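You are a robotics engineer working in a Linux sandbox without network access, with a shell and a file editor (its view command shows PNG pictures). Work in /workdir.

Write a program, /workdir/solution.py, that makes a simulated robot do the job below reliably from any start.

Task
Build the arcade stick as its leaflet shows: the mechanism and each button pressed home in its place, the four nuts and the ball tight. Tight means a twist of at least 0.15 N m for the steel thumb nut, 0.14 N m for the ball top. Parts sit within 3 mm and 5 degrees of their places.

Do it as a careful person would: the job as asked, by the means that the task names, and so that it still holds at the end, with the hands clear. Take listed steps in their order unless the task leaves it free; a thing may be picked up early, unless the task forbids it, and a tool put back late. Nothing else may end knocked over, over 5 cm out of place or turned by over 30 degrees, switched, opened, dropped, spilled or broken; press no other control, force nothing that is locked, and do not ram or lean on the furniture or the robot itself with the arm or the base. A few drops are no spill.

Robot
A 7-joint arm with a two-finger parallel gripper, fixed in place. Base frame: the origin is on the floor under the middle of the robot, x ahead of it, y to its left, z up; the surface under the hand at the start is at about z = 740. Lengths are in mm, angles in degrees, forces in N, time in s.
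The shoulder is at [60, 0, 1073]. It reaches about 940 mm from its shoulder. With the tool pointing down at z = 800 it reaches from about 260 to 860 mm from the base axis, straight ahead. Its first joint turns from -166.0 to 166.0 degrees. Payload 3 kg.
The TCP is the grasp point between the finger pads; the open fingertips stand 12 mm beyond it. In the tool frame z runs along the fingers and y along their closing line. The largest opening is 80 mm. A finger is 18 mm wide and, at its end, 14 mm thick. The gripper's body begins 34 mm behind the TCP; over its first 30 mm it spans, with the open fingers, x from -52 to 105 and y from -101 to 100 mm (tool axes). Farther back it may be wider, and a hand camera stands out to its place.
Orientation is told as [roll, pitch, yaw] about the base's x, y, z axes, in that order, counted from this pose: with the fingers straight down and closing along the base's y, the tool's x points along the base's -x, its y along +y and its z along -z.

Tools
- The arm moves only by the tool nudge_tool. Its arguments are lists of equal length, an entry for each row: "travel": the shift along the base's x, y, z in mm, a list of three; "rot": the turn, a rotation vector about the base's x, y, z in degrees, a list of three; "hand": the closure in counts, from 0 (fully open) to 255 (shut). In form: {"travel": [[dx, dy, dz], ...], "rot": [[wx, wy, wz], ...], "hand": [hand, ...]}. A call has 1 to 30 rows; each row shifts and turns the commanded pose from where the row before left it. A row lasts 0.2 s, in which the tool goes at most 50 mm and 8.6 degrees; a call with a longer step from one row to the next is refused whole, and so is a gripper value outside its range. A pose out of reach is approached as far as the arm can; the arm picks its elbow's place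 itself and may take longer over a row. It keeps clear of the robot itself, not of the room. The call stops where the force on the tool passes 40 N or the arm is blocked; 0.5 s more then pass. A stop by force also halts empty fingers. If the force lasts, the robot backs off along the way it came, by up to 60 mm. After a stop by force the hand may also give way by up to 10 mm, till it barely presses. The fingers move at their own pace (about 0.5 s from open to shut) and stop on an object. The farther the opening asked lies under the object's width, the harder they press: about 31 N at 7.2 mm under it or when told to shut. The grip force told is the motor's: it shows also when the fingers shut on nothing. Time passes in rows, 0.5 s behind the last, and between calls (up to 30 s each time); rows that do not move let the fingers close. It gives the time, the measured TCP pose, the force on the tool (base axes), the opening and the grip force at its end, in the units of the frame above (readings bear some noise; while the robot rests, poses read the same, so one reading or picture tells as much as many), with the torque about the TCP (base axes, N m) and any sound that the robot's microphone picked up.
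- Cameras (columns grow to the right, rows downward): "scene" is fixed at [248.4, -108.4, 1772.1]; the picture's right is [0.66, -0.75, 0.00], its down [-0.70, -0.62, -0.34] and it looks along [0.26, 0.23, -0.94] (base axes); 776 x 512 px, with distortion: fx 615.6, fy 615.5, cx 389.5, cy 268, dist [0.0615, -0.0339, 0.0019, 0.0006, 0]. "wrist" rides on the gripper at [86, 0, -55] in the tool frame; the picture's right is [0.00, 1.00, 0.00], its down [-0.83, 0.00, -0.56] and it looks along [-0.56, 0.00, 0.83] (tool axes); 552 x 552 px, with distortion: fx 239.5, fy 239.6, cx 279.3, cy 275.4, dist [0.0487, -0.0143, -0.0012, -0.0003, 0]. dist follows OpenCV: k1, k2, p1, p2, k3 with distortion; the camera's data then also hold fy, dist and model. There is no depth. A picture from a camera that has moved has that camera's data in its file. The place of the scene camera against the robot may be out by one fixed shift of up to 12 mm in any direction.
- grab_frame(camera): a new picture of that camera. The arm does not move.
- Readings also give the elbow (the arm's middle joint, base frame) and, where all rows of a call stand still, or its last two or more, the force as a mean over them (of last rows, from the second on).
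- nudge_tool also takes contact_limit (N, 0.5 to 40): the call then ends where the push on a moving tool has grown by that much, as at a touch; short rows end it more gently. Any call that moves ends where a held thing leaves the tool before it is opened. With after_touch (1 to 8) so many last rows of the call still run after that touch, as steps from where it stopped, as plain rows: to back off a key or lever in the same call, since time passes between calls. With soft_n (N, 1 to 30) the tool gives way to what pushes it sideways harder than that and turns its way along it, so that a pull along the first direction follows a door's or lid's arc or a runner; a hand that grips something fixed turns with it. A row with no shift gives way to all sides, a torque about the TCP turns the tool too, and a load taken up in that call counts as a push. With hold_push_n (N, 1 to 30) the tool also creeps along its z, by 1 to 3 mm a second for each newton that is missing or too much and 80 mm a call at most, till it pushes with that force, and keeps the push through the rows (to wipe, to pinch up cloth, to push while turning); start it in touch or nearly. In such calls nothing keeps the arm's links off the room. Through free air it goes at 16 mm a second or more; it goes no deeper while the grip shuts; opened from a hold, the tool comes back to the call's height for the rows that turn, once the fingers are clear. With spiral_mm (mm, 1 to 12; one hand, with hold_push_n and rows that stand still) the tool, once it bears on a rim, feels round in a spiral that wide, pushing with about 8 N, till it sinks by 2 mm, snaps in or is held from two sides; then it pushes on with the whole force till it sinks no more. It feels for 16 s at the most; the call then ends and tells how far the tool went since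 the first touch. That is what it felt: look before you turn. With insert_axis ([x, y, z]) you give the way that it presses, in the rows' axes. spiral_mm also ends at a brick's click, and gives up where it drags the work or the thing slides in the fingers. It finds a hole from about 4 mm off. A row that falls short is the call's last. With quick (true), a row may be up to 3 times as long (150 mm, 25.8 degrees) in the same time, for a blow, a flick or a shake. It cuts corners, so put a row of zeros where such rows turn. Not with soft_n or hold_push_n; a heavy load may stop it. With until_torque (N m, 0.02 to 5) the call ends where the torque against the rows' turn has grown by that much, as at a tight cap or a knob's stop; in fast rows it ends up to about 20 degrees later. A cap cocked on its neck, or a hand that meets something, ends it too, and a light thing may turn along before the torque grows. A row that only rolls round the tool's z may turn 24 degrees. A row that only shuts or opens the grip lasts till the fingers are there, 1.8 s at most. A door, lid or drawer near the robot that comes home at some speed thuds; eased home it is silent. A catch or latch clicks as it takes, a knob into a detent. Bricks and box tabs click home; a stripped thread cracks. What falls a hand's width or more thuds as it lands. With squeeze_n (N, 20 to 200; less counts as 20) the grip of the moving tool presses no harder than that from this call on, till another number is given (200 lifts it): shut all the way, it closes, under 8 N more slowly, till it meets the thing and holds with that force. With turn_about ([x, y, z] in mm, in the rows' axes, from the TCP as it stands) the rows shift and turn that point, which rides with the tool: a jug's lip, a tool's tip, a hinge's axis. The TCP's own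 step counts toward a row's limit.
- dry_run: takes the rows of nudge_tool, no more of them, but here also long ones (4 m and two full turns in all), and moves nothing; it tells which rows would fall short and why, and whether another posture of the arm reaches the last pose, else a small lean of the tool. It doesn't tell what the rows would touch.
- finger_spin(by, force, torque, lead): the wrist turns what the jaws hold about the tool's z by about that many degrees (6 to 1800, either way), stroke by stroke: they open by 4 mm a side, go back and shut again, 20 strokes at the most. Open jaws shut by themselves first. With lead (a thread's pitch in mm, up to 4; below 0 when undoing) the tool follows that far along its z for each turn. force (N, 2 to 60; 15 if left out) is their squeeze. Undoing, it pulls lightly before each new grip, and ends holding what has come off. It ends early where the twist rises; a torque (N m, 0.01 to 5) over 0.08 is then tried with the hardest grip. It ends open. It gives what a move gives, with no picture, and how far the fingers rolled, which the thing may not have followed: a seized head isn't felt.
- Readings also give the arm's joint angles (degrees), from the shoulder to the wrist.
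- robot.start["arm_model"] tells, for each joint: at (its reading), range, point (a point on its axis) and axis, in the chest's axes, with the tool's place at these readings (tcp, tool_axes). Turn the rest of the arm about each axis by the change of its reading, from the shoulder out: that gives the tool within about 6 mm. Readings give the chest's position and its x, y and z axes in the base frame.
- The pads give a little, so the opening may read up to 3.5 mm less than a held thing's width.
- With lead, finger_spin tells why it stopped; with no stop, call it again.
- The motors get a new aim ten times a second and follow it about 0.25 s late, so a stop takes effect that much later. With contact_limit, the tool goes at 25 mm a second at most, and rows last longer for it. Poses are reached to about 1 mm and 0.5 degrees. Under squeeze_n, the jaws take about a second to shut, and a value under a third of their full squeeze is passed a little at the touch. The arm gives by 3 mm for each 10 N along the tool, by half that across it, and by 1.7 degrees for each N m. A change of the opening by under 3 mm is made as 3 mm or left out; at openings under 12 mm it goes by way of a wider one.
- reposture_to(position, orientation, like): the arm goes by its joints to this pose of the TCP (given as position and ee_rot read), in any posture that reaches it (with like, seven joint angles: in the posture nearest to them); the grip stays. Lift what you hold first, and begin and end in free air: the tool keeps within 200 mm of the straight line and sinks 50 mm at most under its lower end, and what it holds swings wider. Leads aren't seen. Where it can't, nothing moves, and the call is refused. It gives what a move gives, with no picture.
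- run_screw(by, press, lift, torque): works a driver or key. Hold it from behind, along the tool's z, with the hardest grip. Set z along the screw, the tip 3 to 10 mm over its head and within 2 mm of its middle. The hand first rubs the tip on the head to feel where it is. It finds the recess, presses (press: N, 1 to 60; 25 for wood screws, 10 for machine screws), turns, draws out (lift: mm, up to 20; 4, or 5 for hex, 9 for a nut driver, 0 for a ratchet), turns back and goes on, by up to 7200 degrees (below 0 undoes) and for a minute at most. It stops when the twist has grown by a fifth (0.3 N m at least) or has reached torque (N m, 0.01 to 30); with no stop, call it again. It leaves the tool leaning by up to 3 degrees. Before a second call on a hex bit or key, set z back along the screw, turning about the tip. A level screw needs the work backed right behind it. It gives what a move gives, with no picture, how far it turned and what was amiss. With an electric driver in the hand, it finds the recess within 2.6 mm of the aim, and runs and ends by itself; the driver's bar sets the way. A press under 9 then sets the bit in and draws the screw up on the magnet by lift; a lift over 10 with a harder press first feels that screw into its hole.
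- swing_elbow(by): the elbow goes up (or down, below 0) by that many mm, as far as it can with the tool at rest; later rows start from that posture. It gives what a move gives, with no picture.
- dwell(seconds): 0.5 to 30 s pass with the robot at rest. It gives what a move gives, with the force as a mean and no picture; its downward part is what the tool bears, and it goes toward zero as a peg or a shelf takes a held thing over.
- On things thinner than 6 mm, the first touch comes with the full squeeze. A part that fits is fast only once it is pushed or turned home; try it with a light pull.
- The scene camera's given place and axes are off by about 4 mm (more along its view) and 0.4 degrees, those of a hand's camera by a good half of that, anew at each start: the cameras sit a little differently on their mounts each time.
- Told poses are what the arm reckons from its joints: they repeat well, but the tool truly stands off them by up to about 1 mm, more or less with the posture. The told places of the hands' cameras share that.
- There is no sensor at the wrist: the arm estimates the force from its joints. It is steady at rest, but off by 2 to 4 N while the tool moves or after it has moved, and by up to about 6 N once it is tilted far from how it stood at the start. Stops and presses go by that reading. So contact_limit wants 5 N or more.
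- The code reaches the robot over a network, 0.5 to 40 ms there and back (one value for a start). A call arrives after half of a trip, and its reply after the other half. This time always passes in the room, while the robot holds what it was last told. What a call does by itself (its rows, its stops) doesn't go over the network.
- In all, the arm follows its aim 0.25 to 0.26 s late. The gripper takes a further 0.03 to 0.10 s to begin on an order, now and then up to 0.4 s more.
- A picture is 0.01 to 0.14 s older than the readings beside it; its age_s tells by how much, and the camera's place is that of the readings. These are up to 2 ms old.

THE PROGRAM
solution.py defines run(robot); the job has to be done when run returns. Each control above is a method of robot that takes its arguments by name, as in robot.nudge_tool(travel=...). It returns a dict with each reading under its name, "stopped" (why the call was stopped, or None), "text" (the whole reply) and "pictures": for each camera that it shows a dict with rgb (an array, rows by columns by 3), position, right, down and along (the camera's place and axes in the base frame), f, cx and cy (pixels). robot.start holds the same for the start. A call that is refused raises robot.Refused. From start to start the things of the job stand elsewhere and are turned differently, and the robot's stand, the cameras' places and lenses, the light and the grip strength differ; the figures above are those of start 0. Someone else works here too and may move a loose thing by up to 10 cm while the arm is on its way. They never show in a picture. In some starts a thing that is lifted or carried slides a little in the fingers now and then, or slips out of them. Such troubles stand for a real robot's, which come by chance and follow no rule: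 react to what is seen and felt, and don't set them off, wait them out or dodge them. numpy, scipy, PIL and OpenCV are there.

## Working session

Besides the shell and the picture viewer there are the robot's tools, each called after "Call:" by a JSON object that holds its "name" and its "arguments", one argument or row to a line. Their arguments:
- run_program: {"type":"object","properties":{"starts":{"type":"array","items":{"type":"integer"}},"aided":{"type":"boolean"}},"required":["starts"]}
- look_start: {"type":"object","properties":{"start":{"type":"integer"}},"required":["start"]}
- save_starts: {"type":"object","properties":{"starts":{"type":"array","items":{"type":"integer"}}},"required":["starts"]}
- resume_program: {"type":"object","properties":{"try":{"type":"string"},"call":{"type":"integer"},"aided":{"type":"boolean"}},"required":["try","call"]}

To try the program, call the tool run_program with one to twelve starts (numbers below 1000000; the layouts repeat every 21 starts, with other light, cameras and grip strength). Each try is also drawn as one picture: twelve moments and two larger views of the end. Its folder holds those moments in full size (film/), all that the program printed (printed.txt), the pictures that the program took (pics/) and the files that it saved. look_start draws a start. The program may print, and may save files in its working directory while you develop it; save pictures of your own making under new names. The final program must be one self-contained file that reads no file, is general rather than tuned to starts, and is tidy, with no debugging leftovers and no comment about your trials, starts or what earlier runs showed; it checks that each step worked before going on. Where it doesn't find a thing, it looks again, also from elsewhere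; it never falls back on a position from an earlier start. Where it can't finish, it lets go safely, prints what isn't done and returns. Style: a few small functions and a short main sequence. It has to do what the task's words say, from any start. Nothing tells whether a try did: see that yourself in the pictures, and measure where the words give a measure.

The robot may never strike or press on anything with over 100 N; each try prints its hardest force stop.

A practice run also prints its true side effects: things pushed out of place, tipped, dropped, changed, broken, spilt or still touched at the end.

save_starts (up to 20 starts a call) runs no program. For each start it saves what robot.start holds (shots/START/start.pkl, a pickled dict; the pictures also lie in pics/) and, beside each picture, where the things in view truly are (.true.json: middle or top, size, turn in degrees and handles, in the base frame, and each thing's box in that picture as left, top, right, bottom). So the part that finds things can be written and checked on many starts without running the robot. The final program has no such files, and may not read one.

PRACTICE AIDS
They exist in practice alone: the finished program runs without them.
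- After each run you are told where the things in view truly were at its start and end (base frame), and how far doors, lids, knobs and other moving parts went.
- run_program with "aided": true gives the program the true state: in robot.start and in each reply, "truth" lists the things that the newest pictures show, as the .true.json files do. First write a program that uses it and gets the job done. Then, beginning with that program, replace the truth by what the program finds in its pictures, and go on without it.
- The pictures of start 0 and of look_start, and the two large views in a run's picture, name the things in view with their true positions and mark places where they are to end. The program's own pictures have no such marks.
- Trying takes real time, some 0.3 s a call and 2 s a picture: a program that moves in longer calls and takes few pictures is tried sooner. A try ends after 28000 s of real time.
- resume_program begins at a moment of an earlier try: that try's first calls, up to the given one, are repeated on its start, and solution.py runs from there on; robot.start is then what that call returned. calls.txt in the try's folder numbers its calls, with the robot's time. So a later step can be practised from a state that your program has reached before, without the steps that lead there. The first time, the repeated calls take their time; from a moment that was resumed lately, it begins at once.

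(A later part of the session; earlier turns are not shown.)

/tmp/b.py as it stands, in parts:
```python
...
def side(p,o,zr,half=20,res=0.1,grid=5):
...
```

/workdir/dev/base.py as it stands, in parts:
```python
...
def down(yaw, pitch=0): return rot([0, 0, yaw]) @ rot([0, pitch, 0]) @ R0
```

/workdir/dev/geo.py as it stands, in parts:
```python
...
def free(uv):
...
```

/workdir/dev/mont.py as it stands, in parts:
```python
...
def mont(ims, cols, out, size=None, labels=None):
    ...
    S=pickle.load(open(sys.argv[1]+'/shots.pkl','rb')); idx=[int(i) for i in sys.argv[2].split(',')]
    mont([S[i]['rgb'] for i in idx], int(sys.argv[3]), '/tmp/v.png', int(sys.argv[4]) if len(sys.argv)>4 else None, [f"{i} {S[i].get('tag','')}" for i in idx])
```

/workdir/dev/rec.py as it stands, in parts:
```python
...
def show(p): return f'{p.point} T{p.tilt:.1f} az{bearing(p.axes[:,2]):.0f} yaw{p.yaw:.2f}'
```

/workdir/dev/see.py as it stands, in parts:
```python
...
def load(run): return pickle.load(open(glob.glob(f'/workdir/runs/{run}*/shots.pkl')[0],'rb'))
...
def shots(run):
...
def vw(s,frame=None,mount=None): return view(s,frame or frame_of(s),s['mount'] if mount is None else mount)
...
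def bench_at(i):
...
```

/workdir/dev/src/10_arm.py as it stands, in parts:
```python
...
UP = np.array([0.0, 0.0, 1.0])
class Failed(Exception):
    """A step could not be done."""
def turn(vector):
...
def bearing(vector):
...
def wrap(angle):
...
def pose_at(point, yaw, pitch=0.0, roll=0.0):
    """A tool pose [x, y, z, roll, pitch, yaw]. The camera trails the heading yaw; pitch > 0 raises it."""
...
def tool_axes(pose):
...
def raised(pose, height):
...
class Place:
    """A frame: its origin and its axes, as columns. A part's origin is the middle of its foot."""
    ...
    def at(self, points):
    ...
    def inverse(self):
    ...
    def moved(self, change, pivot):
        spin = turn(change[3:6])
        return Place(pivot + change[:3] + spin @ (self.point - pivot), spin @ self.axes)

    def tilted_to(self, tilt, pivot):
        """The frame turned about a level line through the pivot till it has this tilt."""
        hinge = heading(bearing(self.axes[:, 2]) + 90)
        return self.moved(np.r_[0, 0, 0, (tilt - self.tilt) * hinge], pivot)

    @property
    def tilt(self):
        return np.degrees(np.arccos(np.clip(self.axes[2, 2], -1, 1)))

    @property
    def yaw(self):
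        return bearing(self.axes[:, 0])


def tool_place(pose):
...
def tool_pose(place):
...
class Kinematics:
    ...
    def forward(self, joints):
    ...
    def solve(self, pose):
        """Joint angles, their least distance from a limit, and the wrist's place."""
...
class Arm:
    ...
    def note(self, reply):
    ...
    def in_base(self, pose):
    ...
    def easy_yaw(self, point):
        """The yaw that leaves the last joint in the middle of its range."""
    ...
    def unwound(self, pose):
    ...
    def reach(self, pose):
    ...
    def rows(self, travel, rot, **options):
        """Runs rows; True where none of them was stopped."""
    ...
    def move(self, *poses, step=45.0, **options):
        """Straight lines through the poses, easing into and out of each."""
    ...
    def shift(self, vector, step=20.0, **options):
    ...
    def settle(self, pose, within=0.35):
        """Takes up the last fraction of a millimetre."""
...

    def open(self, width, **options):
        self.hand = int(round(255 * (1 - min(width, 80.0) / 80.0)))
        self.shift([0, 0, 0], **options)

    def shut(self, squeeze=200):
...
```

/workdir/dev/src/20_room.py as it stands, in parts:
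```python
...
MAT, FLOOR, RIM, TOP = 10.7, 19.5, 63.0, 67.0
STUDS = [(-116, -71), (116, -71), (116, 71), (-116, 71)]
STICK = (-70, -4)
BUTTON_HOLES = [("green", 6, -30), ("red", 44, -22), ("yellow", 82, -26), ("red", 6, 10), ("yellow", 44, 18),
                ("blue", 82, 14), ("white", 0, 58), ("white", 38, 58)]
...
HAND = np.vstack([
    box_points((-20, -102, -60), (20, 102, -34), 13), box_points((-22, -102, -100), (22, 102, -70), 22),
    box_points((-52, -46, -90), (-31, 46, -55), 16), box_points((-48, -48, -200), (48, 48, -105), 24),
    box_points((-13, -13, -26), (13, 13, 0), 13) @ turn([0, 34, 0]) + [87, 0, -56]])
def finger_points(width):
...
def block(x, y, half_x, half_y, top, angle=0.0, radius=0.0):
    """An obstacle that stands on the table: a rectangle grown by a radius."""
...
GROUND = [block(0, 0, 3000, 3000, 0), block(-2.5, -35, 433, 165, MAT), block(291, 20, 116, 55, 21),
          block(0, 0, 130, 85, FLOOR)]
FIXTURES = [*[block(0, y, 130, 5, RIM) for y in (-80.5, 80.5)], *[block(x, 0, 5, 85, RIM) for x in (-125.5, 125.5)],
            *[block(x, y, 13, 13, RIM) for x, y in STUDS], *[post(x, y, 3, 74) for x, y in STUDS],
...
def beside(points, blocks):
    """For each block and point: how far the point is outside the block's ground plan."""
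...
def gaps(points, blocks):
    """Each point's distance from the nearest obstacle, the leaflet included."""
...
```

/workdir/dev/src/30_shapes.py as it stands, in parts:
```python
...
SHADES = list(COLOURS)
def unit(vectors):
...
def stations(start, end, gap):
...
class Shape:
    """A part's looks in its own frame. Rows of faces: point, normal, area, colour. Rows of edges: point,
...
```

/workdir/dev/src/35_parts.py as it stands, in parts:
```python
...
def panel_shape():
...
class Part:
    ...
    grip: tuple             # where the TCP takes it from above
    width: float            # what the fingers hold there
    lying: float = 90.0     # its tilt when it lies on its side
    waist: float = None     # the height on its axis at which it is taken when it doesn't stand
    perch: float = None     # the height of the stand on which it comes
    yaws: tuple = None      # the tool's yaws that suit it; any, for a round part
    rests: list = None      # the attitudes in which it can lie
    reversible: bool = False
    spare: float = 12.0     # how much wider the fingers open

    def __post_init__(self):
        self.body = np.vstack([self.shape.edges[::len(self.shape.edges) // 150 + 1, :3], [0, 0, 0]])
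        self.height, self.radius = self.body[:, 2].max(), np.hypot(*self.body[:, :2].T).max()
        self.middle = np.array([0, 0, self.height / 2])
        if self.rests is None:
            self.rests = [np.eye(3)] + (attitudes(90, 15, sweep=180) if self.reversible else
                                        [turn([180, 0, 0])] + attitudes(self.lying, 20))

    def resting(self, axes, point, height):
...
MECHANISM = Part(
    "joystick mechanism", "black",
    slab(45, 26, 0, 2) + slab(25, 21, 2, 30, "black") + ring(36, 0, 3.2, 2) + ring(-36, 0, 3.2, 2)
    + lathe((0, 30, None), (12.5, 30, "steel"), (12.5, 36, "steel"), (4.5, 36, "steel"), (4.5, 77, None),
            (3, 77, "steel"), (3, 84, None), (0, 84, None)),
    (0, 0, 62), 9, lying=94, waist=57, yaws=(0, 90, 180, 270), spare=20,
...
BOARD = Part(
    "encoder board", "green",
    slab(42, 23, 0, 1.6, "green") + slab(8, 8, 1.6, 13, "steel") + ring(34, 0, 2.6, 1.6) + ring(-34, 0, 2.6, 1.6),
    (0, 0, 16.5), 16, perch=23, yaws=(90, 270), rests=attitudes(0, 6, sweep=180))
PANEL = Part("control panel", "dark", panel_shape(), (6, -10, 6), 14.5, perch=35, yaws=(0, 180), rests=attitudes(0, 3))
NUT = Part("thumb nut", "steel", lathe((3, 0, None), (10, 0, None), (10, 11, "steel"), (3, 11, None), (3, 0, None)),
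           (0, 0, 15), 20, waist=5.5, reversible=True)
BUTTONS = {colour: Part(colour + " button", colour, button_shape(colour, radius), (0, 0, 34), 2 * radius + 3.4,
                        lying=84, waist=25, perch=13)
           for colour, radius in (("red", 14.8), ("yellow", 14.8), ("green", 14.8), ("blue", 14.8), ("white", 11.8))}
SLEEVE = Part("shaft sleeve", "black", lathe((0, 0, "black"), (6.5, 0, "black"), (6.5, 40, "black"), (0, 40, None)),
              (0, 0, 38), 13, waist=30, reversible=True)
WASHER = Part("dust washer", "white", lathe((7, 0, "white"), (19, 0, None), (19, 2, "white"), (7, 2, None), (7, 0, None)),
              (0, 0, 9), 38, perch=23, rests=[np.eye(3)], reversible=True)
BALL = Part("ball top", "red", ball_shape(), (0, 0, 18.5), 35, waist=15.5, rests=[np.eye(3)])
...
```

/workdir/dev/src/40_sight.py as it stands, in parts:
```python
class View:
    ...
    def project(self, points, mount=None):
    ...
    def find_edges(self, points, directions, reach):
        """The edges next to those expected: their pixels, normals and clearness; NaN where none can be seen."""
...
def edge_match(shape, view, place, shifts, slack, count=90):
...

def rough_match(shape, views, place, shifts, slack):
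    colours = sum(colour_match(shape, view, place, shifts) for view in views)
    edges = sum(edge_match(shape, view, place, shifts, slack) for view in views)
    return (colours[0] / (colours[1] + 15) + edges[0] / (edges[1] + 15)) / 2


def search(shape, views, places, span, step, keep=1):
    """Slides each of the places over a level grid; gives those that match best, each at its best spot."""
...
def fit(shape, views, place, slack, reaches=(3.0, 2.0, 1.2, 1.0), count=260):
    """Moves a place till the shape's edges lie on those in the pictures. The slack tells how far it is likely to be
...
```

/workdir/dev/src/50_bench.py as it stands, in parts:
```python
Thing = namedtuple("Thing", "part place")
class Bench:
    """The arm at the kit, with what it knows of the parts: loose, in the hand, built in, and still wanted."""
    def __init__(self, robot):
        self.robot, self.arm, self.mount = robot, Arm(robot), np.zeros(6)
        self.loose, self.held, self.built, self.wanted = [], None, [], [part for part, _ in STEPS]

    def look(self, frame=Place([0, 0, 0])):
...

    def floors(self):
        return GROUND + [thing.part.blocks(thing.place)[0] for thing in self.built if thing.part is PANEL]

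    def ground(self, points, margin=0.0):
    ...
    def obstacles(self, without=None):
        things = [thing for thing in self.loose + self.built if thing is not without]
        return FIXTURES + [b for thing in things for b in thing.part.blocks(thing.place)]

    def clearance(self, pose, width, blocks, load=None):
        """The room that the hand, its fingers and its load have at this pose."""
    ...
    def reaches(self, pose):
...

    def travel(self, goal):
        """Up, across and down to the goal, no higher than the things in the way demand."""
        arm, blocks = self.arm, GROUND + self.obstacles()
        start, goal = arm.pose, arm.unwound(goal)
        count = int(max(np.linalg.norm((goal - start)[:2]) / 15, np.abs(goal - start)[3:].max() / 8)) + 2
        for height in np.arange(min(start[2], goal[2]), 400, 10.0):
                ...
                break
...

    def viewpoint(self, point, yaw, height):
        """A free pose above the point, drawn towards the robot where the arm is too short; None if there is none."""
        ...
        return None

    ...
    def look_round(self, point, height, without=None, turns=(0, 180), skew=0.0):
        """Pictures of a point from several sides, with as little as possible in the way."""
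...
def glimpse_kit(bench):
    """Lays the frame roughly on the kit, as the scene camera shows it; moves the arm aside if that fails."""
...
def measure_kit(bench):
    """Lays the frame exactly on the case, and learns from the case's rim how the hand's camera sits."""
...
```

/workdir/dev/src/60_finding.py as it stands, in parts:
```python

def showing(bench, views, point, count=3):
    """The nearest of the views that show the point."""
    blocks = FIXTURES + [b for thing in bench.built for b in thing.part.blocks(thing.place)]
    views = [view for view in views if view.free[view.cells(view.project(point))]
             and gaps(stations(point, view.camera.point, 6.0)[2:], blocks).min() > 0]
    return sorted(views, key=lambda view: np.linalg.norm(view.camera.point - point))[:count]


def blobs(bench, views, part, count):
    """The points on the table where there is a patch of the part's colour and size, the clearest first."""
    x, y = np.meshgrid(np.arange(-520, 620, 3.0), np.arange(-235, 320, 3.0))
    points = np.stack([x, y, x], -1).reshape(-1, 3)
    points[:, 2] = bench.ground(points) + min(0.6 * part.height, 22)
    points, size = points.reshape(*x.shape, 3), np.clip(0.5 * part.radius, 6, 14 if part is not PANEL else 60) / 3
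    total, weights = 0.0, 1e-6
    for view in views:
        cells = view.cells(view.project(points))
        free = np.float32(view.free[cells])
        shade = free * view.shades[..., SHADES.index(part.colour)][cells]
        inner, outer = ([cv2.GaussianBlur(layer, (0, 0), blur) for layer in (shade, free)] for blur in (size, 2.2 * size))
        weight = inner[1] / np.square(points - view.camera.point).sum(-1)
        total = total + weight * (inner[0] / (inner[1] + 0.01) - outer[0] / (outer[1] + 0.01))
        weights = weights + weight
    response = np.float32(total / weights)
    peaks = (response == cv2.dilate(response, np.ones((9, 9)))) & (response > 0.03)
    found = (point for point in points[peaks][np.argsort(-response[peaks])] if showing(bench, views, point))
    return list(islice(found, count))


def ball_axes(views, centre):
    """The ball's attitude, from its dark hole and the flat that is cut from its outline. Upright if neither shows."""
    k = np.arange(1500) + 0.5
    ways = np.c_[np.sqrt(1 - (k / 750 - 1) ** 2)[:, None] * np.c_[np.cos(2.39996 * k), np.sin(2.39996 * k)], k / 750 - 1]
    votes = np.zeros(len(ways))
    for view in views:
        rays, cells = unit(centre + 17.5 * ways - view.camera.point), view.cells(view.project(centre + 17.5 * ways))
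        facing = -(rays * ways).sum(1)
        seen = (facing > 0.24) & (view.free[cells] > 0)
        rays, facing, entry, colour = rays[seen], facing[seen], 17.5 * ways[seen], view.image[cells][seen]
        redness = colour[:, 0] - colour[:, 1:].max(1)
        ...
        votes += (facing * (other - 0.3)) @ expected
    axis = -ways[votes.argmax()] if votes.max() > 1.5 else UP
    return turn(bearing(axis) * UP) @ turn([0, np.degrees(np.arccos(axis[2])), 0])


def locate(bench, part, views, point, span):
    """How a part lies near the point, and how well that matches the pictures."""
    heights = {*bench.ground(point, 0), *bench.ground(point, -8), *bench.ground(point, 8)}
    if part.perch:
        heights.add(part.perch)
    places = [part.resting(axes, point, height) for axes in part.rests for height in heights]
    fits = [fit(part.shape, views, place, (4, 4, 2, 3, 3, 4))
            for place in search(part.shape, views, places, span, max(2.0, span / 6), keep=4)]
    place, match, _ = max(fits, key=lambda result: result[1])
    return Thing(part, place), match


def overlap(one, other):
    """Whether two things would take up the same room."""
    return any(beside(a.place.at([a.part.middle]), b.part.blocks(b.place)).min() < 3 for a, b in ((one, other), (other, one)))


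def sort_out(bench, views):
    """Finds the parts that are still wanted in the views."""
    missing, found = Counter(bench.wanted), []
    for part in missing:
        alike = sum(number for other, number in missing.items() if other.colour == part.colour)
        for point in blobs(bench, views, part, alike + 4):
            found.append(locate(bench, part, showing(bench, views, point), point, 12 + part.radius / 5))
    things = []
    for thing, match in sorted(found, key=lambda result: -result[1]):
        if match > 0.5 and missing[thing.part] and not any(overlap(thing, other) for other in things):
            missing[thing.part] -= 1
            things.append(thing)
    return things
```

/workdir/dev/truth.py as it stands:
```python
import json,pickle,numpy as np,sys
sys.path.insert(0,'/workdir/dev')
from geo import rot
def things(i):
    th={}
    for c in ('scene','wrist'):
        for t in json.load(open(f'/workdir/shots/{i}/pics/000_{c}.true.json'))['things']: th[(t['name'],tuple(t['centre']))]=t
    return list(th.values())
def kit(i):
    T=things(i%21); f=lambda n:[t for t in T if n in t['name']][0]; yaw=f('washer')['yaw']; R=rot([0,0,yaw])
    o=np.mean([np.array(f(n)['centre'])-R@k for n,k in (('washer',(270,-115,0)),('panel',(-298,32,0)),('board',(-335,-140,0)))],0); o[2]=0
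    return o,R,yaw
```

```bash
cd /workdir && python3 - <<'E'
p='dev/src/10_arm.py'; s=open(p).read()
old=s[s.index('    @property\n    def usual_joints'):s.index('    def open(self')]
new='''    def drift(self):
        """How far the joints are from the usual posture, and how far the hand would stray on the way back to it."""
        pose, joints = self.in_base(self.pose), np.array(self.reply["joint angles"])
        usual, room, _ = self.kinematics.solve(pose)
        tcp, tool, _, _ = self.kinematics.forward((usual + joints) / 2)
        stray = np.linalg.norm(tcp - pose[:3]) + 110 * Rotation.from_matrix(tool @ tool_axes(pose).T).magnitude()
        return (np.abs(usual - joints).max() if room > 0 else 0.0), stray

    def straighten(self):
        usual = self.kinematics.solve(self.in_base(self.pose))[0]
        self.note(self.robot.reposture_to(position=self.reply["position"], orientation=self.reply["ee_rot"],
                                          like=usual.tolist()))

'''
s=s.replace(old,new); open(p,'w').write(s)

p='dev/src/50_bench.py'; s=open(p).read()
old=s[s.index('    def travel(self, goal):'):s.index('    def viewpoint(')]
new='''    def free_above(self, pose, room):
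        """The lowest pose over this one that leaves the hand and its load so much room."""
        blocks = GROUND + self.obstacles()
        poses = (raised(pose, rise) for rise in range(0, 300, 5))
        return next((p for p in poses if self.clearance(p, self.arm.width, blocks, self.held) > room), raised(pose, 300))

    def travel(self, goal):
        """Up, across and down to the goal, no higher than the things in the way demand."""
        arm, blocks = self.arm, GROUND + self.obstacles()
        start, goal = arm.pose, arm.unwound(goal)
        distance = np.linalg.norm((goal - start)[:2])
        count = int(max(distance / 15, np.abs(goal - start)[3:].max() / 8)) + 2
        if distance > 40:
            blocks.append(STRAYS)
        for height in np.arange(max(start[2], goal[2]), 500, 10.0):
            ends = [raised(pose, height - pose[2]) for pose in (start, goal)]
            if all(self.clearance(pose, arm.width, blocks, self.held) > 10 for pose in np.linspace(*ends, count)):
                break
        self.go(*ends)
        angle, stray = arm.drift()
        if angle > 10:
            self.go(self.free_above(arm.pose, 10 + 1.5 * stray))
            arm.straighten()
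        self.go(goal)
        arm.settle(goal)
        if np.linalg.norm((arm.pose - goal)[:3]) > 3 or np.abs(arm.pose - goal)[3:].max() > 2:
            raise Failed("a pose was out of reach")

    def go(self, *poses):
        if np.abs(np.array(poses) - self.arm.pose).max() > 0.5 and not self.arm.move(*poses):
            raise Failed(f"a move was stopped: {self.arm.reply['stopped']}")

'''
s=s.replace(old,new)
s=s.replace('''    def floors(self):''','''    def structure(self):
        return FIXTURES + [b for thing in self.built for b in thing.part.blocks(thing.place)]

    def floors(self):''')
s=s.replace('''        things = [thing for thing in self.loose + self.built if thing is not without]
        return FIXTURES + [b for thing in things for b in thing.part.blocks(thing.place)]''','''        return self.structure() + [b for thing in self.loose if thing is not without for b in thing.part.blocks(thing.place)]''')
s=s.replace("[part for part, _ in STEPS]","[step.part for step in STEPS]")
open(p,'w').write(s)

p='dev/src/20_room.py'; s=open(p).read()
s=s.replace('''FIXTURES = [''','''STRAYS = block(0, 0, 3000, 3000, 55)     # as high as a loose part that someone may have moved anywhere
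FIXTURES = [''')
open(p,'w').write(s)

p='dev/src/35_parts.py'; s=open(p).read()
s=s[:s.index('\nSTEPS = ')]
s=s.replace('''panel_shape(), (6, -10, 6), 14.5, perch=35, yaws=(0, 180)''','''panel_shape(), (6, -67.7, 6), 50.6, perch=35, yaws=(180,), spare=11''')
s=s.replace('''        self.middle = np.array([0, 0, self.height / 2])
''','''        faces = self.shape.faces[self.shape.faces[:, 7] == SHADES.index(self.colour)]
        self.middle = np.average(faces[:, :3], axis=0, weights=faces[:, 6]) * UP
''')
s=s.replace("    spare: float = 12.0     # how much wider the fingers open\n","    spare: float = 12.0     # how much wider the fingers open\n    squeeze: float = 200.0\n")
s=s.replace("(0, 0, 15), 20, waist=5.5, reversible=True)","(0, 0, 15), 20, waist=5.5, reversible=True, squeeze=20)")
open(p,'w').write(s)
E
cat > dev/src/70_handling.py <<'E'


def grips(bench, thing):
    """The poses at which the fingers can take a thing, each with the room that it leaves them and the hand."""
    part, place = thing
    standing, axis = place.tilt < 25, place.axes[:, 2]
    point, others = place.at(part.grip if standing else [0, 0, part.waist or 0]), bench.obstacles(thing)
    if 25 <= place.tilt <= 155:
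        stance, yaws = Place(point), bearing(axis) + np.array([0, 180])
    else:
        stance = Place(point, turn(np.degrees(np.cross(UP, axis)) * np.sign(axis[2])))
        yaws = place.yaw + np.array(part.yaws) if part.yaws else bench.arm.easy_yaw(point) + np.arange(-135, 136, 15)
    pitches = (0,) if part.waist is None else (0, 12, -12, 24, -24, -32) if standing else range(-32, 61, 4)
    fingers, floors, own = finger_points(part.width + part.spare), bench.floors(), part.blocks(place)
    for yaw in yaws:
        for pitch in pitches:
            pose = tool_pose(stance @ tool_place(pose_at([0, 0, 0], yaw, pitch)))
            rise = max(0.0, 2.0 - gaps(tool_place(pose).at(fingers), floors).min())
            tool = tool_place(raised(pose, rise))
            room = min(gaps(tool.at(fingers), others).min(), gaps(tool.at(HAND), floors + others + own).min() - 3)
            if room > 1.5 and rise < 12:
                yield raised(pose, rise), room, standing and not pitch


def landings(held):
    """The ways to set the held part down on level ground at the origin: cost, tool pose and the part's place.
    Upright is best; an upturned part gets there by way of its side."""
    part, place = held
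    lean = np.degrees(np.arctan2(-place.axes[0, 2], -place.axes[2, 2]))
    options, fingers = [], finger_points(part.width + 8)
    for tilt, cost in ((0, 0), (part.lying, 60), (part.lying + 12, 70), (part.lying + 24, 80), (180, 130)):
        for pitch in {wrap(tilt - lean), wrap(-tilt - lean)}:
            tool = tool_place(pose_at([0, 0, 0], 0, pitch))
            height = -(tool @ place).at(part.body)[:, 2].min()
            hand = min(tool.at(fingers)[:, 2].min() - 1, tool.at(HAND)[:, 2].min() - 5) + height
            if -45 < pitch < 88 and hand > -12:
                options.append((cost + 5 * max(0, -hand) - 0.3 * min(hand, 10), tilt, pitch, height + max(0, -hand)))
    return sorted(options)


def choose_grip(bench, thing):
    """The best pose for taking the thing, and whether it can go straight to its seat from there."""
    options = []
    for pose, room, straight in grips(bench, thing):
        held = Thing(thing.part, tool_place(pose).inverse() @ thing.place)
        cost = -100 if straight else min([option[0] for option in landings(held)] + [np.inf]) + 0.03 * abs(pose[4])
        twist = abs(wrap(pose[5] - bench.arm.easy_yaw(pose)))
        options.append((cost - 0.5 * min(room, 12) + 0.01 * twist, pose, straight))
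    for cost, pose, straight in sorted(options, key=lambda option: option[0]):
        if cost < np.inf and bench.reaches(pose) and bench.reaches(raised(pose, 70)):
            return pose, straight
    raise Failed(f"there is no way to take the {thing.part.name}")


def take(bench, thing, pose):
    arm, part = bench.arm, thing.part
    arm.open(part.width + part.spare)
    bench.travel(bench.free_above(pose, 10))
    pose = arm.unwound(pose)
    if not arm.move(pose, step=3.0, contact_limit=8):
        raise Failed(f"the fingers met something on their way to the {part.name}")
    arm.settle(pose)
    place = tool_place(arm.pose).inverse() @ thing.place
    if not -5 < arm.shut(part.squeeze) - part.width < 2:
        raise Failed(f"the fingers missed the {part.name}")
    off_centre = place.at(part.grip if thing.place.tilt < 25 else [0, 0, part.waist])[1]
    bench.held = Thing(part, Place([0, -off_centre, 0]) @ place)
    bench.loose = [other for other in bench.loose if other is not thing]
    if not arm.shift(16 * UP, step=3.0, contact_limit=20):
        raise Failed(f"the {part.name} did not come up")


def measure_held(bench):
    """Looks how the part sits in the fingers."""
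    part, place = bench.held
    if bench.arm.width < part.width - 5:
        raise Failed(f"the {part.name} has slipped out")
    views = [bench.look(tool_place(bench.arm.pose))]
    new, match, _ = fit(part.shape, views, place, (1.5, 0.5, 0.7, 0.7, 2, 2))
    log('   held', part.name, round(match, 2), new.at(part.grip) - place.at(part.grip), np.degrees(Rotation.from_matrix(new.axes @ place.axes.T).as_rotvec()))
    bench.held = Thing(part, new)


def pose_for(held, seat, near):
    """The tool's pose, next to the one given, that has the held part at the seat."""
    if not held.part.yaws:
        axes = tool_axes(near) @ held.place.axes
        seat = Place(seat.point, Rotation.align_vectors(seat.axes[:, 2], axes[:, 2])[0].as_matrix() @ axes)
    pose = tool_pose(seat @ held.place.inverse())
    return np.r_[pose[:5], near[5] + wrap(pose[5] - near[5])]


def hover(bench, seat, near, lead):
    """Brings the held part over the seat, true to how it sits in the fingers; gives the tool's pose at the seat."""
    bench.travel(raised(pose_for(bench.held, seat, near), lead))
    measure_held(bench)
    pose = pose_for(bench.held, seat, bench.arm.pose)
    bench.go(raised(pose, lead))
    bench.arm.settle(raised(pose, lead), 0.2)
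    return pose


def lower(bench, pose, beyond=3.0):
    """Goes down till the load touches; gives how far above the pose that is."""
    arm = bench.arm
    arm.shift((pose[2] - beyond - arm.pose[2]) * UP, step=1.2, contact_limit=6)
    if arm.width < bench.held.part.width - 5:
        raise Failed(f"the {bench.held.part.name} has slipped out")
    return arm.pose[2] - pose[2]


def release(bench, spare=8.0):
    """Opens the fingers and lifts them off; gives the thing as it was left."""
    arm, (part, place) = bench.arm, bench.held
    thing, bench.held = Thing(part, tool_place(arm.pose) @ place), None
    arm.open(part.width + spare, squeeze_n=200)
    arm.shift([0, 0, 0])
    arm.shift(24 * UP, step=6.0)
    return thing


def free_spot(bench, pitch, height):
    """A tool pose of this pitch and height over the mat, where there is room to set the held part down."""
    part, blocks = bench.held.part, bench.obstacles()
    spots = np.array([(x, y, MAT) for x in range(-380, 400, 20) for y in range(-170, -110, 10)], float)
    spare = np.minimum(beside(spots, blocks).min(0) - part.radius, -beside(spots, GROUND[1:2])[0] - 0.6 * part.radius + 12)
    cost = 0.02 * np.linalg.norm(spots - bench.arm.pose[:3], axis=1) - np.minimum(spare, 35)
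    for spot in spots[np.argsort(cost)][np.sort(cost) < 0][:60]:
        options = []
        for yaw in bench.arm.easy_yaw(spot) + np.arange(-165, 180, 15):
            pose = pose_at(spot + height * UP, yaw, pitch)
            pose[:2] += spot[:2] - (tool_place(pose) @ bench.held.place).at(part.middle)[:2]
            room = bench.clearance(pose, part.width + 8, blocks, bench.held)
            if room > 10 and bench.reaches(pose) and bench.reaches(raised(pose, 80)):
                options.append((min(room, 25) + min(bench.arm.reach(pose)[0], 25), pose))
        if options:
            return max(options, key=lambda option: option[0])[1]
    return None


def set_down(bench):
    """Sets the held part down on the mat, as nearly upright as the grip allows."""
    for _, tilt, pitch, height in landings(bench.held):
        pose = free_spot(bench, pitch, height)
        if pose is not None:
            break
    else:
        raise Failed(f"there is no room for the {bench.held.part.name}")
    seat = tool_place(pose) @ bench.held.place
    log('   set down', tilt, pose)
    pose = hover(bench, seat.tilted_to(tilt, seat.point), pose, 14)
    log('   touch', round(lower(bench, pose, 1.5), 1))
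    bench.loose.append(release(bench))


def fetch(bench, part):
    """Ends with the part in the hand, upright and taken straight from above."""
    for _ in range(6):
        thing = examine(bench, part)
        pose, straight = choose_grip(bench, thing)
        log('  take', part.name, show(thing.place), pose)
        take(bench, thing, pose)
        if straight:
            return
        set_down(bench)
    raise Failed(f"the {part.name} would not stand up")
E
cat > dev/src/80_job.py <<'E'


def over_seat(bench, step):
    """Brings the held part over its seat; gives the tool's pose at the seat."""
    held, arm, blocks, options = bench.held, bench.arm, bench.obstacles(), []
    for angle in range(0, 360, 180 if held.part.yaws else 15) if held.part is not PANEL else [0]:
        seat = step.seat @ Place([0, 0, 0], turn(angle * UP))
        pose = arm.unwound(tool_pose(seat @ held.place.inverse()))
        room = gaps(tool_place(pose).at(HAND), blocks).min()
        if bench.reaches(pose):
            options.append((0.05 * abs(pose[5] - arm.easy_yaw(pose)) - min(room, 15), seat, pose))
    if not options:
        raise Failed(f"the seat of the {held.part.name} is out of reach")
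    _, seat, pose = min(options, key=lambda option: option[0])
    return hover(bench, seat, pose, step.lead)


def push(arm, force, rows=8, **options):
    """Presses along the tool; True if something snapped."""
    arm.rows(np.zeros((rows, 3)), np.zeros((rows, 3)), hold_push_n=force, **options)
    log('   push', arm.pose[:3], arm.reply['contact_force'], extra(arm))
    return "snap" in arm.reply["text"]


def feel_in(bench, pose, within):
    """Lowers the part into its seat, and feels round for the way in if it lands on something."""
    height = lower(bench, pose)
    log('   lowered', round(height, 1), bench.arm.pose[:2] - pose[:2], extra(bench.arm))
    for _ in range(2):
        if height > within:
            push(bench.arm, 10, spiral_mm=3)
            height = lower(bench, pose) if bench.arm.pose[2] - pose[2] > within else bench.arm.pose[2] - pose[2]
            log('   lowered', round(height, 1), bench.arm.pose[:2] - pose[:2], extra(bench.arm))
    if height > within:
        raise Failed(f"the {bench.held.part.name} did not go into its seat")


def lay_in(bench, step):
    feel_in(bench, over_seat(bench, step), 2.5)
    release(bench, bench.held.part.spare)


def clip_in(bench, step):
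    feel_in(bench, over_seat(bench, step), 3.5)
    if not any(push(bench.arm, force) for force in (22, 28)):
        raise Failed(f"the {step.part.name} did not snap in")
    bench.arm.shift(6 * UP * 0.9, step=3)
    release(bench, bench.held.part.spare)


def screw_on(bench, step):
    arm = bench.arm
    log('   lowered', round(lower(bench, over_seat(bench, step), 0), 1))
    bench.held = None
    for _ in range(6):
        arm.note(bench.robot.finger_spin(by=1800, force=15, torque=0.24, lead=1.0))
        log('   spin', arm.pose[:3], extra(arm))
        if arm.reply["stopped"]:
            break
    arm.open(step.part.width + step.part.spare, squeeze_n=200)
    arm.shift(24 * UP, step=6.0)


def snap_in(bench, step):
    arm, pose = bench.arm, over_seat(bench, step)
    height = lower(bench, raised(pose, 13), 0)
    log('   lowered', round(height, 1))
    release(bench)
    arm.shut()
    home = pose_at(step.seat.at([0, 0, step.part.height + 12]), arm.pose[5])
    bench.go(raised(home, 16))
    arm.shift(-17 * UP, step=1.5, contact_limit=6)
    push(arm, 22)
    arm.shift(24 * UP, step=6.0)


Step = namedtuple("Step", "part seat lead install")
STEPS = [Step(MECHANISM, Place([*STICK, FLOOR - 1], turn(90 * UP)), 20, clip_in),
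         Step(BOARD, Place([48, 0, 25]), 16, lay_in),
         Step(PANEL, Place([0, 0, RIM]), 48, lay_in),
         *[Step(NUT, Place([x, y, TOP]), 15, screw_on) for x, y in STUDS],
         *[Step(BUTTONS[colour], Place([x, y, TOP - 25]), 33, snap_in) for colour, x, y in BUTTON_HOLES],
         Step(SLEEVE, Place([*STICK, 55]), 55, lay_in),
         Step(WASHER, Place([*STICK, TOP]), 44, lay_in),
         Step(BALL, Place([*STICK, 96.5]), 14, screw_on)]


def check(bench, step):
    """Looks whether the part sits in its seat."""
    part, seat = step.part, step.seat
    views = bench.look_round(seat.at(part.middle), 70 + part.radius / 2 + part.height / 2)
    place, match, _ = fit(part.shape, views, seat, (2, 2, 3, 3, 3, 3))
    log('  check', round(match, 2), place.point - seat.point, round(place.tilt, 1), round(wrap(place.yaw - seat.yaw), 1))


def build_in(bench, step):
    fetch(bench, step.part)
    step.install(bench, step)
    bench.built.append(Thing(step.part, step.seat))
    check(bench, step)
    bench.wanted.remove(step.part)


def run(robot):
    bench = Bench(robot)
    glimpse_kit(bench)
    measure_kit(bench)
    take_stock(bench)
    for step in STEPS:
        build_in(bench, step)
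E
```

```text
(no output)
```

```bash
cd /workdir && python3 - <<'E'
p='dev/src/60_finding.py'; s=open(p).read()
a=s.index('def ball_axes'); b=s.index('def locate')
ball=s[a:b]
ball=ball.replace('def ball_axes(views, centre):','def turned_ball(views, place):').replace('''"""The ball's attitude, from its dark hole and the flat that is cut from its outline. Upright if neither shows."""''','''"""The ball's place, turned by its dark hole or the flat in its outline. It is upright if neither shows."""''')
ball=ball.replace('''    for view in views:
''','''    for view in views:
        centre = fit(BALL.shape, [view], place, (2, 2, 2), (2.0, 1.0))[0].at([0, 0, 15.5])
''')
ball=ball[:ball.index('    axis = -ways')]+'''    log('   ball votes', round(votes.max(), 1))
    axis = -ways[votes.argmax()] if votes.max() > 2 else UP
    return Place(place.at([0, 0, 15.5]) - 15.5 * axis, Rotation.align_vectors(axis, UP)[0].as_matrix())


'''
s='''

def showing(bench, views, point, count=3):
    """The nearest of the views that show the point."""
    blocks = bench.structure()
    views = [view for view in views if view.free[view.cells(view.project(point))]
             and gaps(stations(point, view.camera.point, 6.0)[2:], blocks).min() > 0]
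    return sorted(views, key=lambda view: np.linalg.norm(view.camera.point - point))[:count]


def ground_map(bench, views, covers):
    """The table seen from above: its points, their shades, and where they are known. The covers are left out."""
    x, y = np.meshgrid(np.arange(-540, 640, 3.0), np.arange(-235, 330, 3.0))
    points = np.c_[x.ravel(), y.ravel(), x.ravel()]
    points[:, 2] = bench.ground(points) + 14
    total, weights = 0.0, 1e-12
    for view in views:
        cells, rays = view.cells(view.project(points)), view.camera.point - points
        weight = view.free[cells] / np.square(rays).sum(1) ** 2
        for cover in covers:
            for height in (0.3 * cover[4], cover[4]):
                weight *= beside(points + rays * (height - points[:, 2:]) / rays[:, 2:], [cover])[0] > 0
        total, weights = total + weight[:, None] * view.shades[cells], weights + weight
    shades = np.float32(total / weights[:, None]).reshape(*x.shape, -1)
    return points.reshape(*x.shape, 3), shades, np.float32(weights > 1e-11).reshape(x.shape)


def blobs(chart, part):
    """The points of a map at which there is a patch of the part's colour and size, the clearest first."""
    points, shades, known = chart
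    size, shade = np.clip(0.5 * part.radius, 6, 60 if part is PANEL else 14) / 3, known * shades[..., SHADES.index(part.colour)]
    inner, outer = (cv2.GaussianBlur(shade, (0, 0), blur) / (cv2.GaussianBlur(known, (0, 0), blur) + 0.2)
                    for blur in (size, 2.2 * size))
    response = inner - outer
    peaks = (response == cv2.dilate(response, np.ones((9, 9)))) & (response > 0.03)
    return points[peaks][np.argsort(-response[peaks])]


'''+ball+'''def locate(bench, part, views, point, span):
    """How a part lies with its middle near the point, and how well that matches the pictures."""
    heights = {bench.ground(point, margin)[0] for margin in (-8, 8)} | ({part.perch} - {None})
    step, fits = max(2.0, span / 7), []
    for place in search(part.shape, views, [part.resting(axes, point, h) for axes in part.rests for h in heights], span, step, 4):
        if step > 3:
            turned = [place.moved(np.r_[0, 0, 0, 0, 0, angle], place.at(part.middle)) for angle in (-6, -3, 0, 3, 6)]
            place, = search(part.shape, views, turned, 1.5 * step, step / 4)
        place, match, _ = fit(part.shape, views, place, (4, 4, 1.5, 2, 2, 4))
        fits.append((Thing(part, place), (2 * match + stands_out(part.shape, views, place)) / 3))
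    return max(fits, key=lambda result: result[1])


def overlap(one, other):
    """Whether two things would take up the same room."""
    return any(beside(a.place.at([a.part.middle]), b.part.blocks(b.place)).min() < 3 for a, b in ((one, other), (other, one)))


def sort_out(bench, views, parts, covers):
    """Finds the parts in the views; where several would fit in one place, the best match has it."""
    chart, missing, found = ground_map(bench, views, covers), Counter(parts), []
    for part in missing:
        alike = sum(number for other, number in missing.items() if other.colour == part.colour)
        for point in islice((p for p in blobs(chart, part) if showing(bench, views, p)), alike + 3):
            found.append(locate(bench, part, showing(bench, views, point), point, 8 + 0.45 * part.radius))
    things = []
    for thing, match in sorted(found, key=lambda result: -result[1]):
        FOUND.append((thing, match))
        if match > 0.55 and missing[thing.part] and not any(overlap(thing, other) for other in things):
            missing[thing.part] -= 1
            things.append(thing)
    return things


def stock_in(bench, views):
    covers = [] if any(thing.part is PANEL for thing in bench.built) else [block(0, 0, 130, 85, RIM)]
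    things = sort_out(bench, views, [part for part in bench.wanted if part is PANEL], covers)
    covers += [PANEL.blocks(thing.place)[0] for thing in things]
    return things + sort_out(bench, views, [part for part in bench.wanted if part is not PANEL], covers)


def take_stock(bench):
    """Looks the table over for all parts that are still wanted."""
    views = [view for x, y in ((-290, -50), (0, -30), (330, 0)) for view in bench.look_round(np.array([x, y, 80.0]), 150)]
    bench.loose = stock_in(bench, views)
    log('stock', len(bench.loose), 'missing', [p.name for p in Counter(bench.wanted) - Counter(t.part for t in bench.loose)])


def levelled(thing, views):
    """The thing with the tilt that it must have if it lies freely, where it shows about that tilt."""
    part, place = thing
    tilt = min({Place([0, 0, 0], axes).tilt for axes in part.rests}, key=lambda rest: abs(rest - place.tilt))
    if abs(tilt - place.tilt) < (1.5 if part.yaws else 6):
        place = fit(part.shape, views, place.tilted_to(tilt, place.at(part.middle)), (2, 2, 2, 0, 0, 3), (1.2, 1.0))[0]
    if part.reversible and place.tilt > 120:
        place = place @ Place(part.height * UP, turn([180, 0, 0]))
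    return Thing(part, place)


def examine(bench, part):
    """The nearest loose part of this kind, measured from close by."""
    for _ in range(4):
        things = [thing for thing in bench.loose if thing.part is part]
        if things:
            thing = min(things, key=lambda t: np.linalg.norm(t.place.point - bench.arm.pose[:3]))
            point = thing.place.at(part.middle)
            views = bench.look_round(point, 58 + 0.55 * part.radius, thing, (0, 90, 180, 270) if part is BALL else (0, 180))
            seen, match = locate(bench, part, views, point, 12)
            log('  examine', part.name, round(match, 2), len(views), show(seen.place), seen.place.at(part.middle) - point)
            if match > 0.6:
                seen = Thing(part, turned_ball(views, seen.place)) if part is BALL else levelled(seen, views)
                bench.loose = [seen if other is thing else other for other in bench.loose]
                return seen
        take_stock(bench)
    raise Failed(f"no {part.name} was found")
'''
open(p,'w').write(s)
p='dev/src/40_sight.py'; s=open(p).read()
s=s.replace('''def rough_match(''','''def stands_out(shape, views, place):
    """How far the shape's outline parts it from what lies around it, from 0 to 1."""
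    total = sum(edge_match(Shape([], [shape.edges * np.r_[np.ones(12), 0]], shape.solids), view, place, np.zeros((1, 3)), 2.5)
                for view in views)[:, 0]
    return 1.3 * total[0] / (total[1] + 5)


def rough_match(''')
open(p,'w').write(s)
E
cat > dev/src/99_dev.py <<'E'


FOUND = []
np.set_printoptions(precision=1, suppress=True, linewidth=170)
def show(p): return f'{p.point} T{p.tilt:.1f} az{bearing(p.axes[:,2]):.0f} yaw{p.yaw:.1f}'
def extra(a):
    return ' | '.join(l[:70] for l in a.reply['text'].split('\n') if l.split(':')[0] not in ('t','position','ee_rot','contact_force','moment','width','finger_force','joint angles','elbow','chest position','chest axes','stops so far') and not l.startswith('joints allow') and 'mean' not in l)
def log(*a):
    with open('log.txt', 'a') as f: print(*a, file=f)
E
cat > /tmp/a.py <<'E'
exec(open('/workdir/dev/see.py').read())
log=print
for r in sys.argv[1:]:
    S=shots(r); T=pickle.load(open(f'/workdir/runs/{r}/truth.pkl','rb')); b=bench_at(int(r.split('start')[1]))
    views=[vw(s) for s in S if s['tag']=='survey']; FOUND.clear(); t0=time.time()
    things=stock_in(b,views); out={}
    for th,m in FOUND:
        c=th.place.at([0,0,th.part.height/2]); t,p=min(T,key=lambda tp:np.linalg.norm(tp[1]-c)); d=np.linalg.norm(p-c)
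        out.setdefault(th.part.name,[]).append('*'*any(th is x for x in things)+f"{m:.2f}:"+(f"{t['name'].split()[-1][:4]}{d:.1f}" if d<20 else f"({c[0]:.0f},{c[1]:.0f})"))
    for k,v in out.items(): print(k,*v[:6])
    print('time',time.time()-t0)
    p=[p for t,p in T if 'ball' in t['name']][0]; V=[vw(s) for s in S if 'ball' in s['tag']]
    th,m=locate(b,BALL,V,p,8); print(show(turned_ball(V,th.place)),m)
E
python3 /tmp/a.py 017_start11 017_start19 015_start3
```

```text
control panel *0.88:pane0.6
thumb nut *1.02:nut1.8 *1.01:nut1.2 *1.01:nut1.4 *1.01:nut1.1 0.88:(398,-41) 0.80:(325,63)
dust washer *1.02:wash0.8 0.69:(141,164) 0.62:(399,-45) 0.59:(330,65) 0.42:nut7.1 0.40:nut9.5
shaft sleeve *0.95:slee1.2 0.62:(136,62) 0.55:(-204,-116) 0.43:(-124,-65) 0.40:(325,-238)
white button *0.91:(324,59) *0.86:(393,-47) 0.56:nut11.3 0.55:nut12.8 0.54:nut12.1 0.53:nut10.9
ball top *0.89:top1.3 0.82:butt3.1 0.80:butt3.7
yellow button *0.87:butt0.6 *0.86:butt0.4 0.61:(107,68)
red button *0.84:butt0.6 *0.81:butt1.8 0.79:top3.7
blue button *0.82:butt1.0
encoder board *0.81:boar1.3 0.81:boar1.3 0.43:(285,-5)
green button *0.80:butt0.4 0.72:(-315,-135) 0.68:boar18.1 0.37:(-183,-145) 0.36:(-179,-160)
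joystick mechanism *0.75:mech1.4 0.41:(57,-254) 0.38:(350,-246) 0.37:slee7.4 0.35:(128,93)
time 19.308913469314575
   ball votes 2.5
[ 219.36 -180.7    20.  ] tilt 60.0 az -26 yaw 18.30 0.9201233505671403
control panel *0.83:pane1.0
dust washer *1.04:wash1.7 0.66:(152,151) 0.62:(319,-62) 0.62:(393,-14) 0.43:nut9.2 0.43:nut8.6
thumb nut *1.00:nut1.5 *0.98:nut1.2 *0.98:nut1.4 *0.96:nut1.5 0.85:(311,-61) 0.84:(391,-9)
shaft sleeve *0.98:slee0.7 0.63:(-137,59) 0.62:(135,59) 0.58:(136,43) 0.43:(-125,17)
white button *0.93:(388,-10) *0.87:(313,-66) 0.57:nut11.0 0.54:nut11.6 0.53:nut10.6 0.51:nut10.9
ball top *0.92:top2.1 0.83:butt4.5 0.82:butt4.2 0.40:(167,54)
red button *0.89:butt1.0 0.84:top2.3 *0.84:butt0.8 0.39:(166,53)
blue button *0.88:butt0.7
yellow button *0.88:butt1.2 *0.84:butt1.1
green button *0.85:butt0.7 0.72:(-313,-134) 0.68:(-360,-140) 0.42:(-158,-116)
encoder board *0.78:boar2.4 0.78:boar2.4 0.47:butt16.5
joystick mechanism 0.45:(-146,70) 0.41:(71,-233) 0.39:(119,62) 0.38:slee18.2 0.35:(251,-239)
time 17.769219875335693
   ball votes 3.8
[492.07 -11.28  11.83] tilt 70.2 az -85 yaw 3.30 0.9478110029848986
control panel *0.87:pane0.5
dust washer *1.03:wash0.9 0.68:(112,164) 0.61:(393,-12) 0.57:(327,65) 0.51:(307,-209) 0.42:nut12.3
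thumb nut *1.01:nut0.9 *1.00:nut1.3 *1.00:nut1.2 *0.99:nut1.0 0.79:(392,-8) 0.76:(342,54)
shaft sleeve *0.98:slee1.4 0.62:(-142,54) 0.57:(137,66) 0.57:(136,38) 0.43:(-124,-4)
ball top *0.96:top1.9 0.92:butt4.9 0.82:butt5.2
white button *0.94:(388,-8) *0.92:(324,58) 0.57:nut12.8 0.48:nut11.8 0.47:nut13.1 0.47:nut12.7
red button *0.90:butt0.6 0.84:top3.1 *0.83:butt0.4
yellow button *0.86:butt1.0 *0.82:butt0.3 0.44:(89,-92)
green button *0.83:butt0.5 0.70:(-312,-133) 0.65:boar18.5 0.38:(-180,-155)
blue button *0.82:butt0.7
encoder board *0.79:boar1.3 0.79:boar1.3 0.42:(285,-6) 0.38:(-179,-142)
joystick mechanism *0.77:mech1.2 0.49:(164,-190) 0.40:(309,-223) 0.39:(153,81) 0.39:(-100,68)
time 17.567527055740356
   ball votes 0.0
[496.65 120.75   2.79] tilt 0.0 az 0 yaw 0.00 0.9259466284869977
```

```bash
cd /workdir && python3 - <<'E'
p='dev/src/60_finding.py'; s=open(p).read()
a=s.index('def turned_ball'); b=s.index('def locate')
s=s[:a]+'''def turned_ball(views, place):
    """The ball's place, turned by its dark hole or the flat in its outline. It is upright if neither shows."""
    ways = np.array([turn(137.508 * k * UP) @ [np.sqrt(1 - z * z), 0, z] for k, z in enumerate(np.linspace(-1, 1, 2000))])
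    votes = np.zeros(len(ways))
    for view in views:
        centre = fit(BALL.shape, [view], place, (2, 2, 2), (2.0, 1.0))[0].at([0, 0, 15.5])
        towards, near = unit(view.camera.point - centre), 17.5 / np.linalg.norm(view.camera.point - centre)
        outward = turn(np.arange(0, 360, 5)[:, None] * towards) @ unit(np.cross(towards, [1, 0, 0]))
        tangents, outward = np.cross(towards, outward), np.sqrt(1 - near ** 2) * outward + near * towards
        found, normals, clearness = view.find_edges(centre + 17.5 * outward, tangents, 2.5)
        whole, inside = view.project(centre + 17.5 * outward), view.project(centre + 16.5 * outward)
        dent = np.nan_to_num(clearness) * ((found - whole) * normals).sum(1) / ((inside - whole) * normals).sum(1)
        closeness = np.maximum(ways @ outward.T, 0.1)
        nearest = closeness.max(1, keepdims=True)
        cut = np.maximum(0, 17.5 - 17.5 * np.cos(np.maximum(0, 0.483 - np.arccos(nearest))) * nearest / closeness)
        votes += (cut * (2 * np.clip(dent - np.median(dent), -0.3, 2.5) - cut)).sum(1)
        facing, red = ways @ towards > 0.35, view.image[view.cells(view.project(centre + 15.5 * ways))][:, 0]
        votes += facing * 15 * np.clip(3 - 6 * red / np.median(red[facing]), -0.5, 1.5)
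    log('   ball votes', round(votes.max(), 1))
    axis = -ways[votes > 0.9 * votes.max()].mean(0) if votes.max() > 5 else UP
    return Place(place.at([0, 0, 15.5]) - 15.5 * unit(axis), Rotation.align_vectors(unit(axis), UP)[0].as_matrix())


'''+s[b:]
open(p,'w').write(s)
E
cat > /tmp/b.py <<'E'
exec(open('/workdir/dev/see.py').read())
log=print; ims=[]
for r in sys.argv[1:]:
    S=shots(r); T=pickle.load(open(f'/workdir/runs/{r}/truth.pkl','rb')); b=bench_at(int(r.split('start')[1]))
    p=[p for t,p in T if 'ball' in t['name']][0]; V=[vw(s) for s in S if 'ball' in s['tag']]
    th,m=locate(b,BALL,V,p,8); print(show(turned_ball(V,th.place)),m)
    views=[vw(s) for s in S if s['tag']=='survey']
    P,sh,kn=ground_map(b,views,[block(0, 0, 130, 85, RIM),block(-298,32,136,93,39)])
    im=np.stack([sh[...,SHADES.index(c)] for c in ('black','steel')]+[1-kn],-1)[::-1]*255; im=im.astype(np.uint8).copy()
    for k,q in enumerate(blobs((P,sh,kn),MECHANISM)[:8]): cv2.putText(im,str(k),(int((q[0]+540)/3)-4,int((330-q[1])/3)+4),0,.4,(255,255,255))
    ims.append(im)
mont(ims,2,'/tmp/v.png',700)
E
python3 /tmp/b.py 017_start11 017_start19 015_start3
```

```text
   ball votes 2.2
[ 231.44 -186.57   12.24] tilt 0.0 az 0 yaw 0.00 0.9201233505671403
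   ball votes 10.0
[489.36 -11.14  14.07] tilt 78.7 az -75 yaw 12.15 0.9478110029848986
   ball votes 71.3
[496.37 120.57  33.78] tilt 178.8 az 32 yaw -116.01 0.9259466284869977
```

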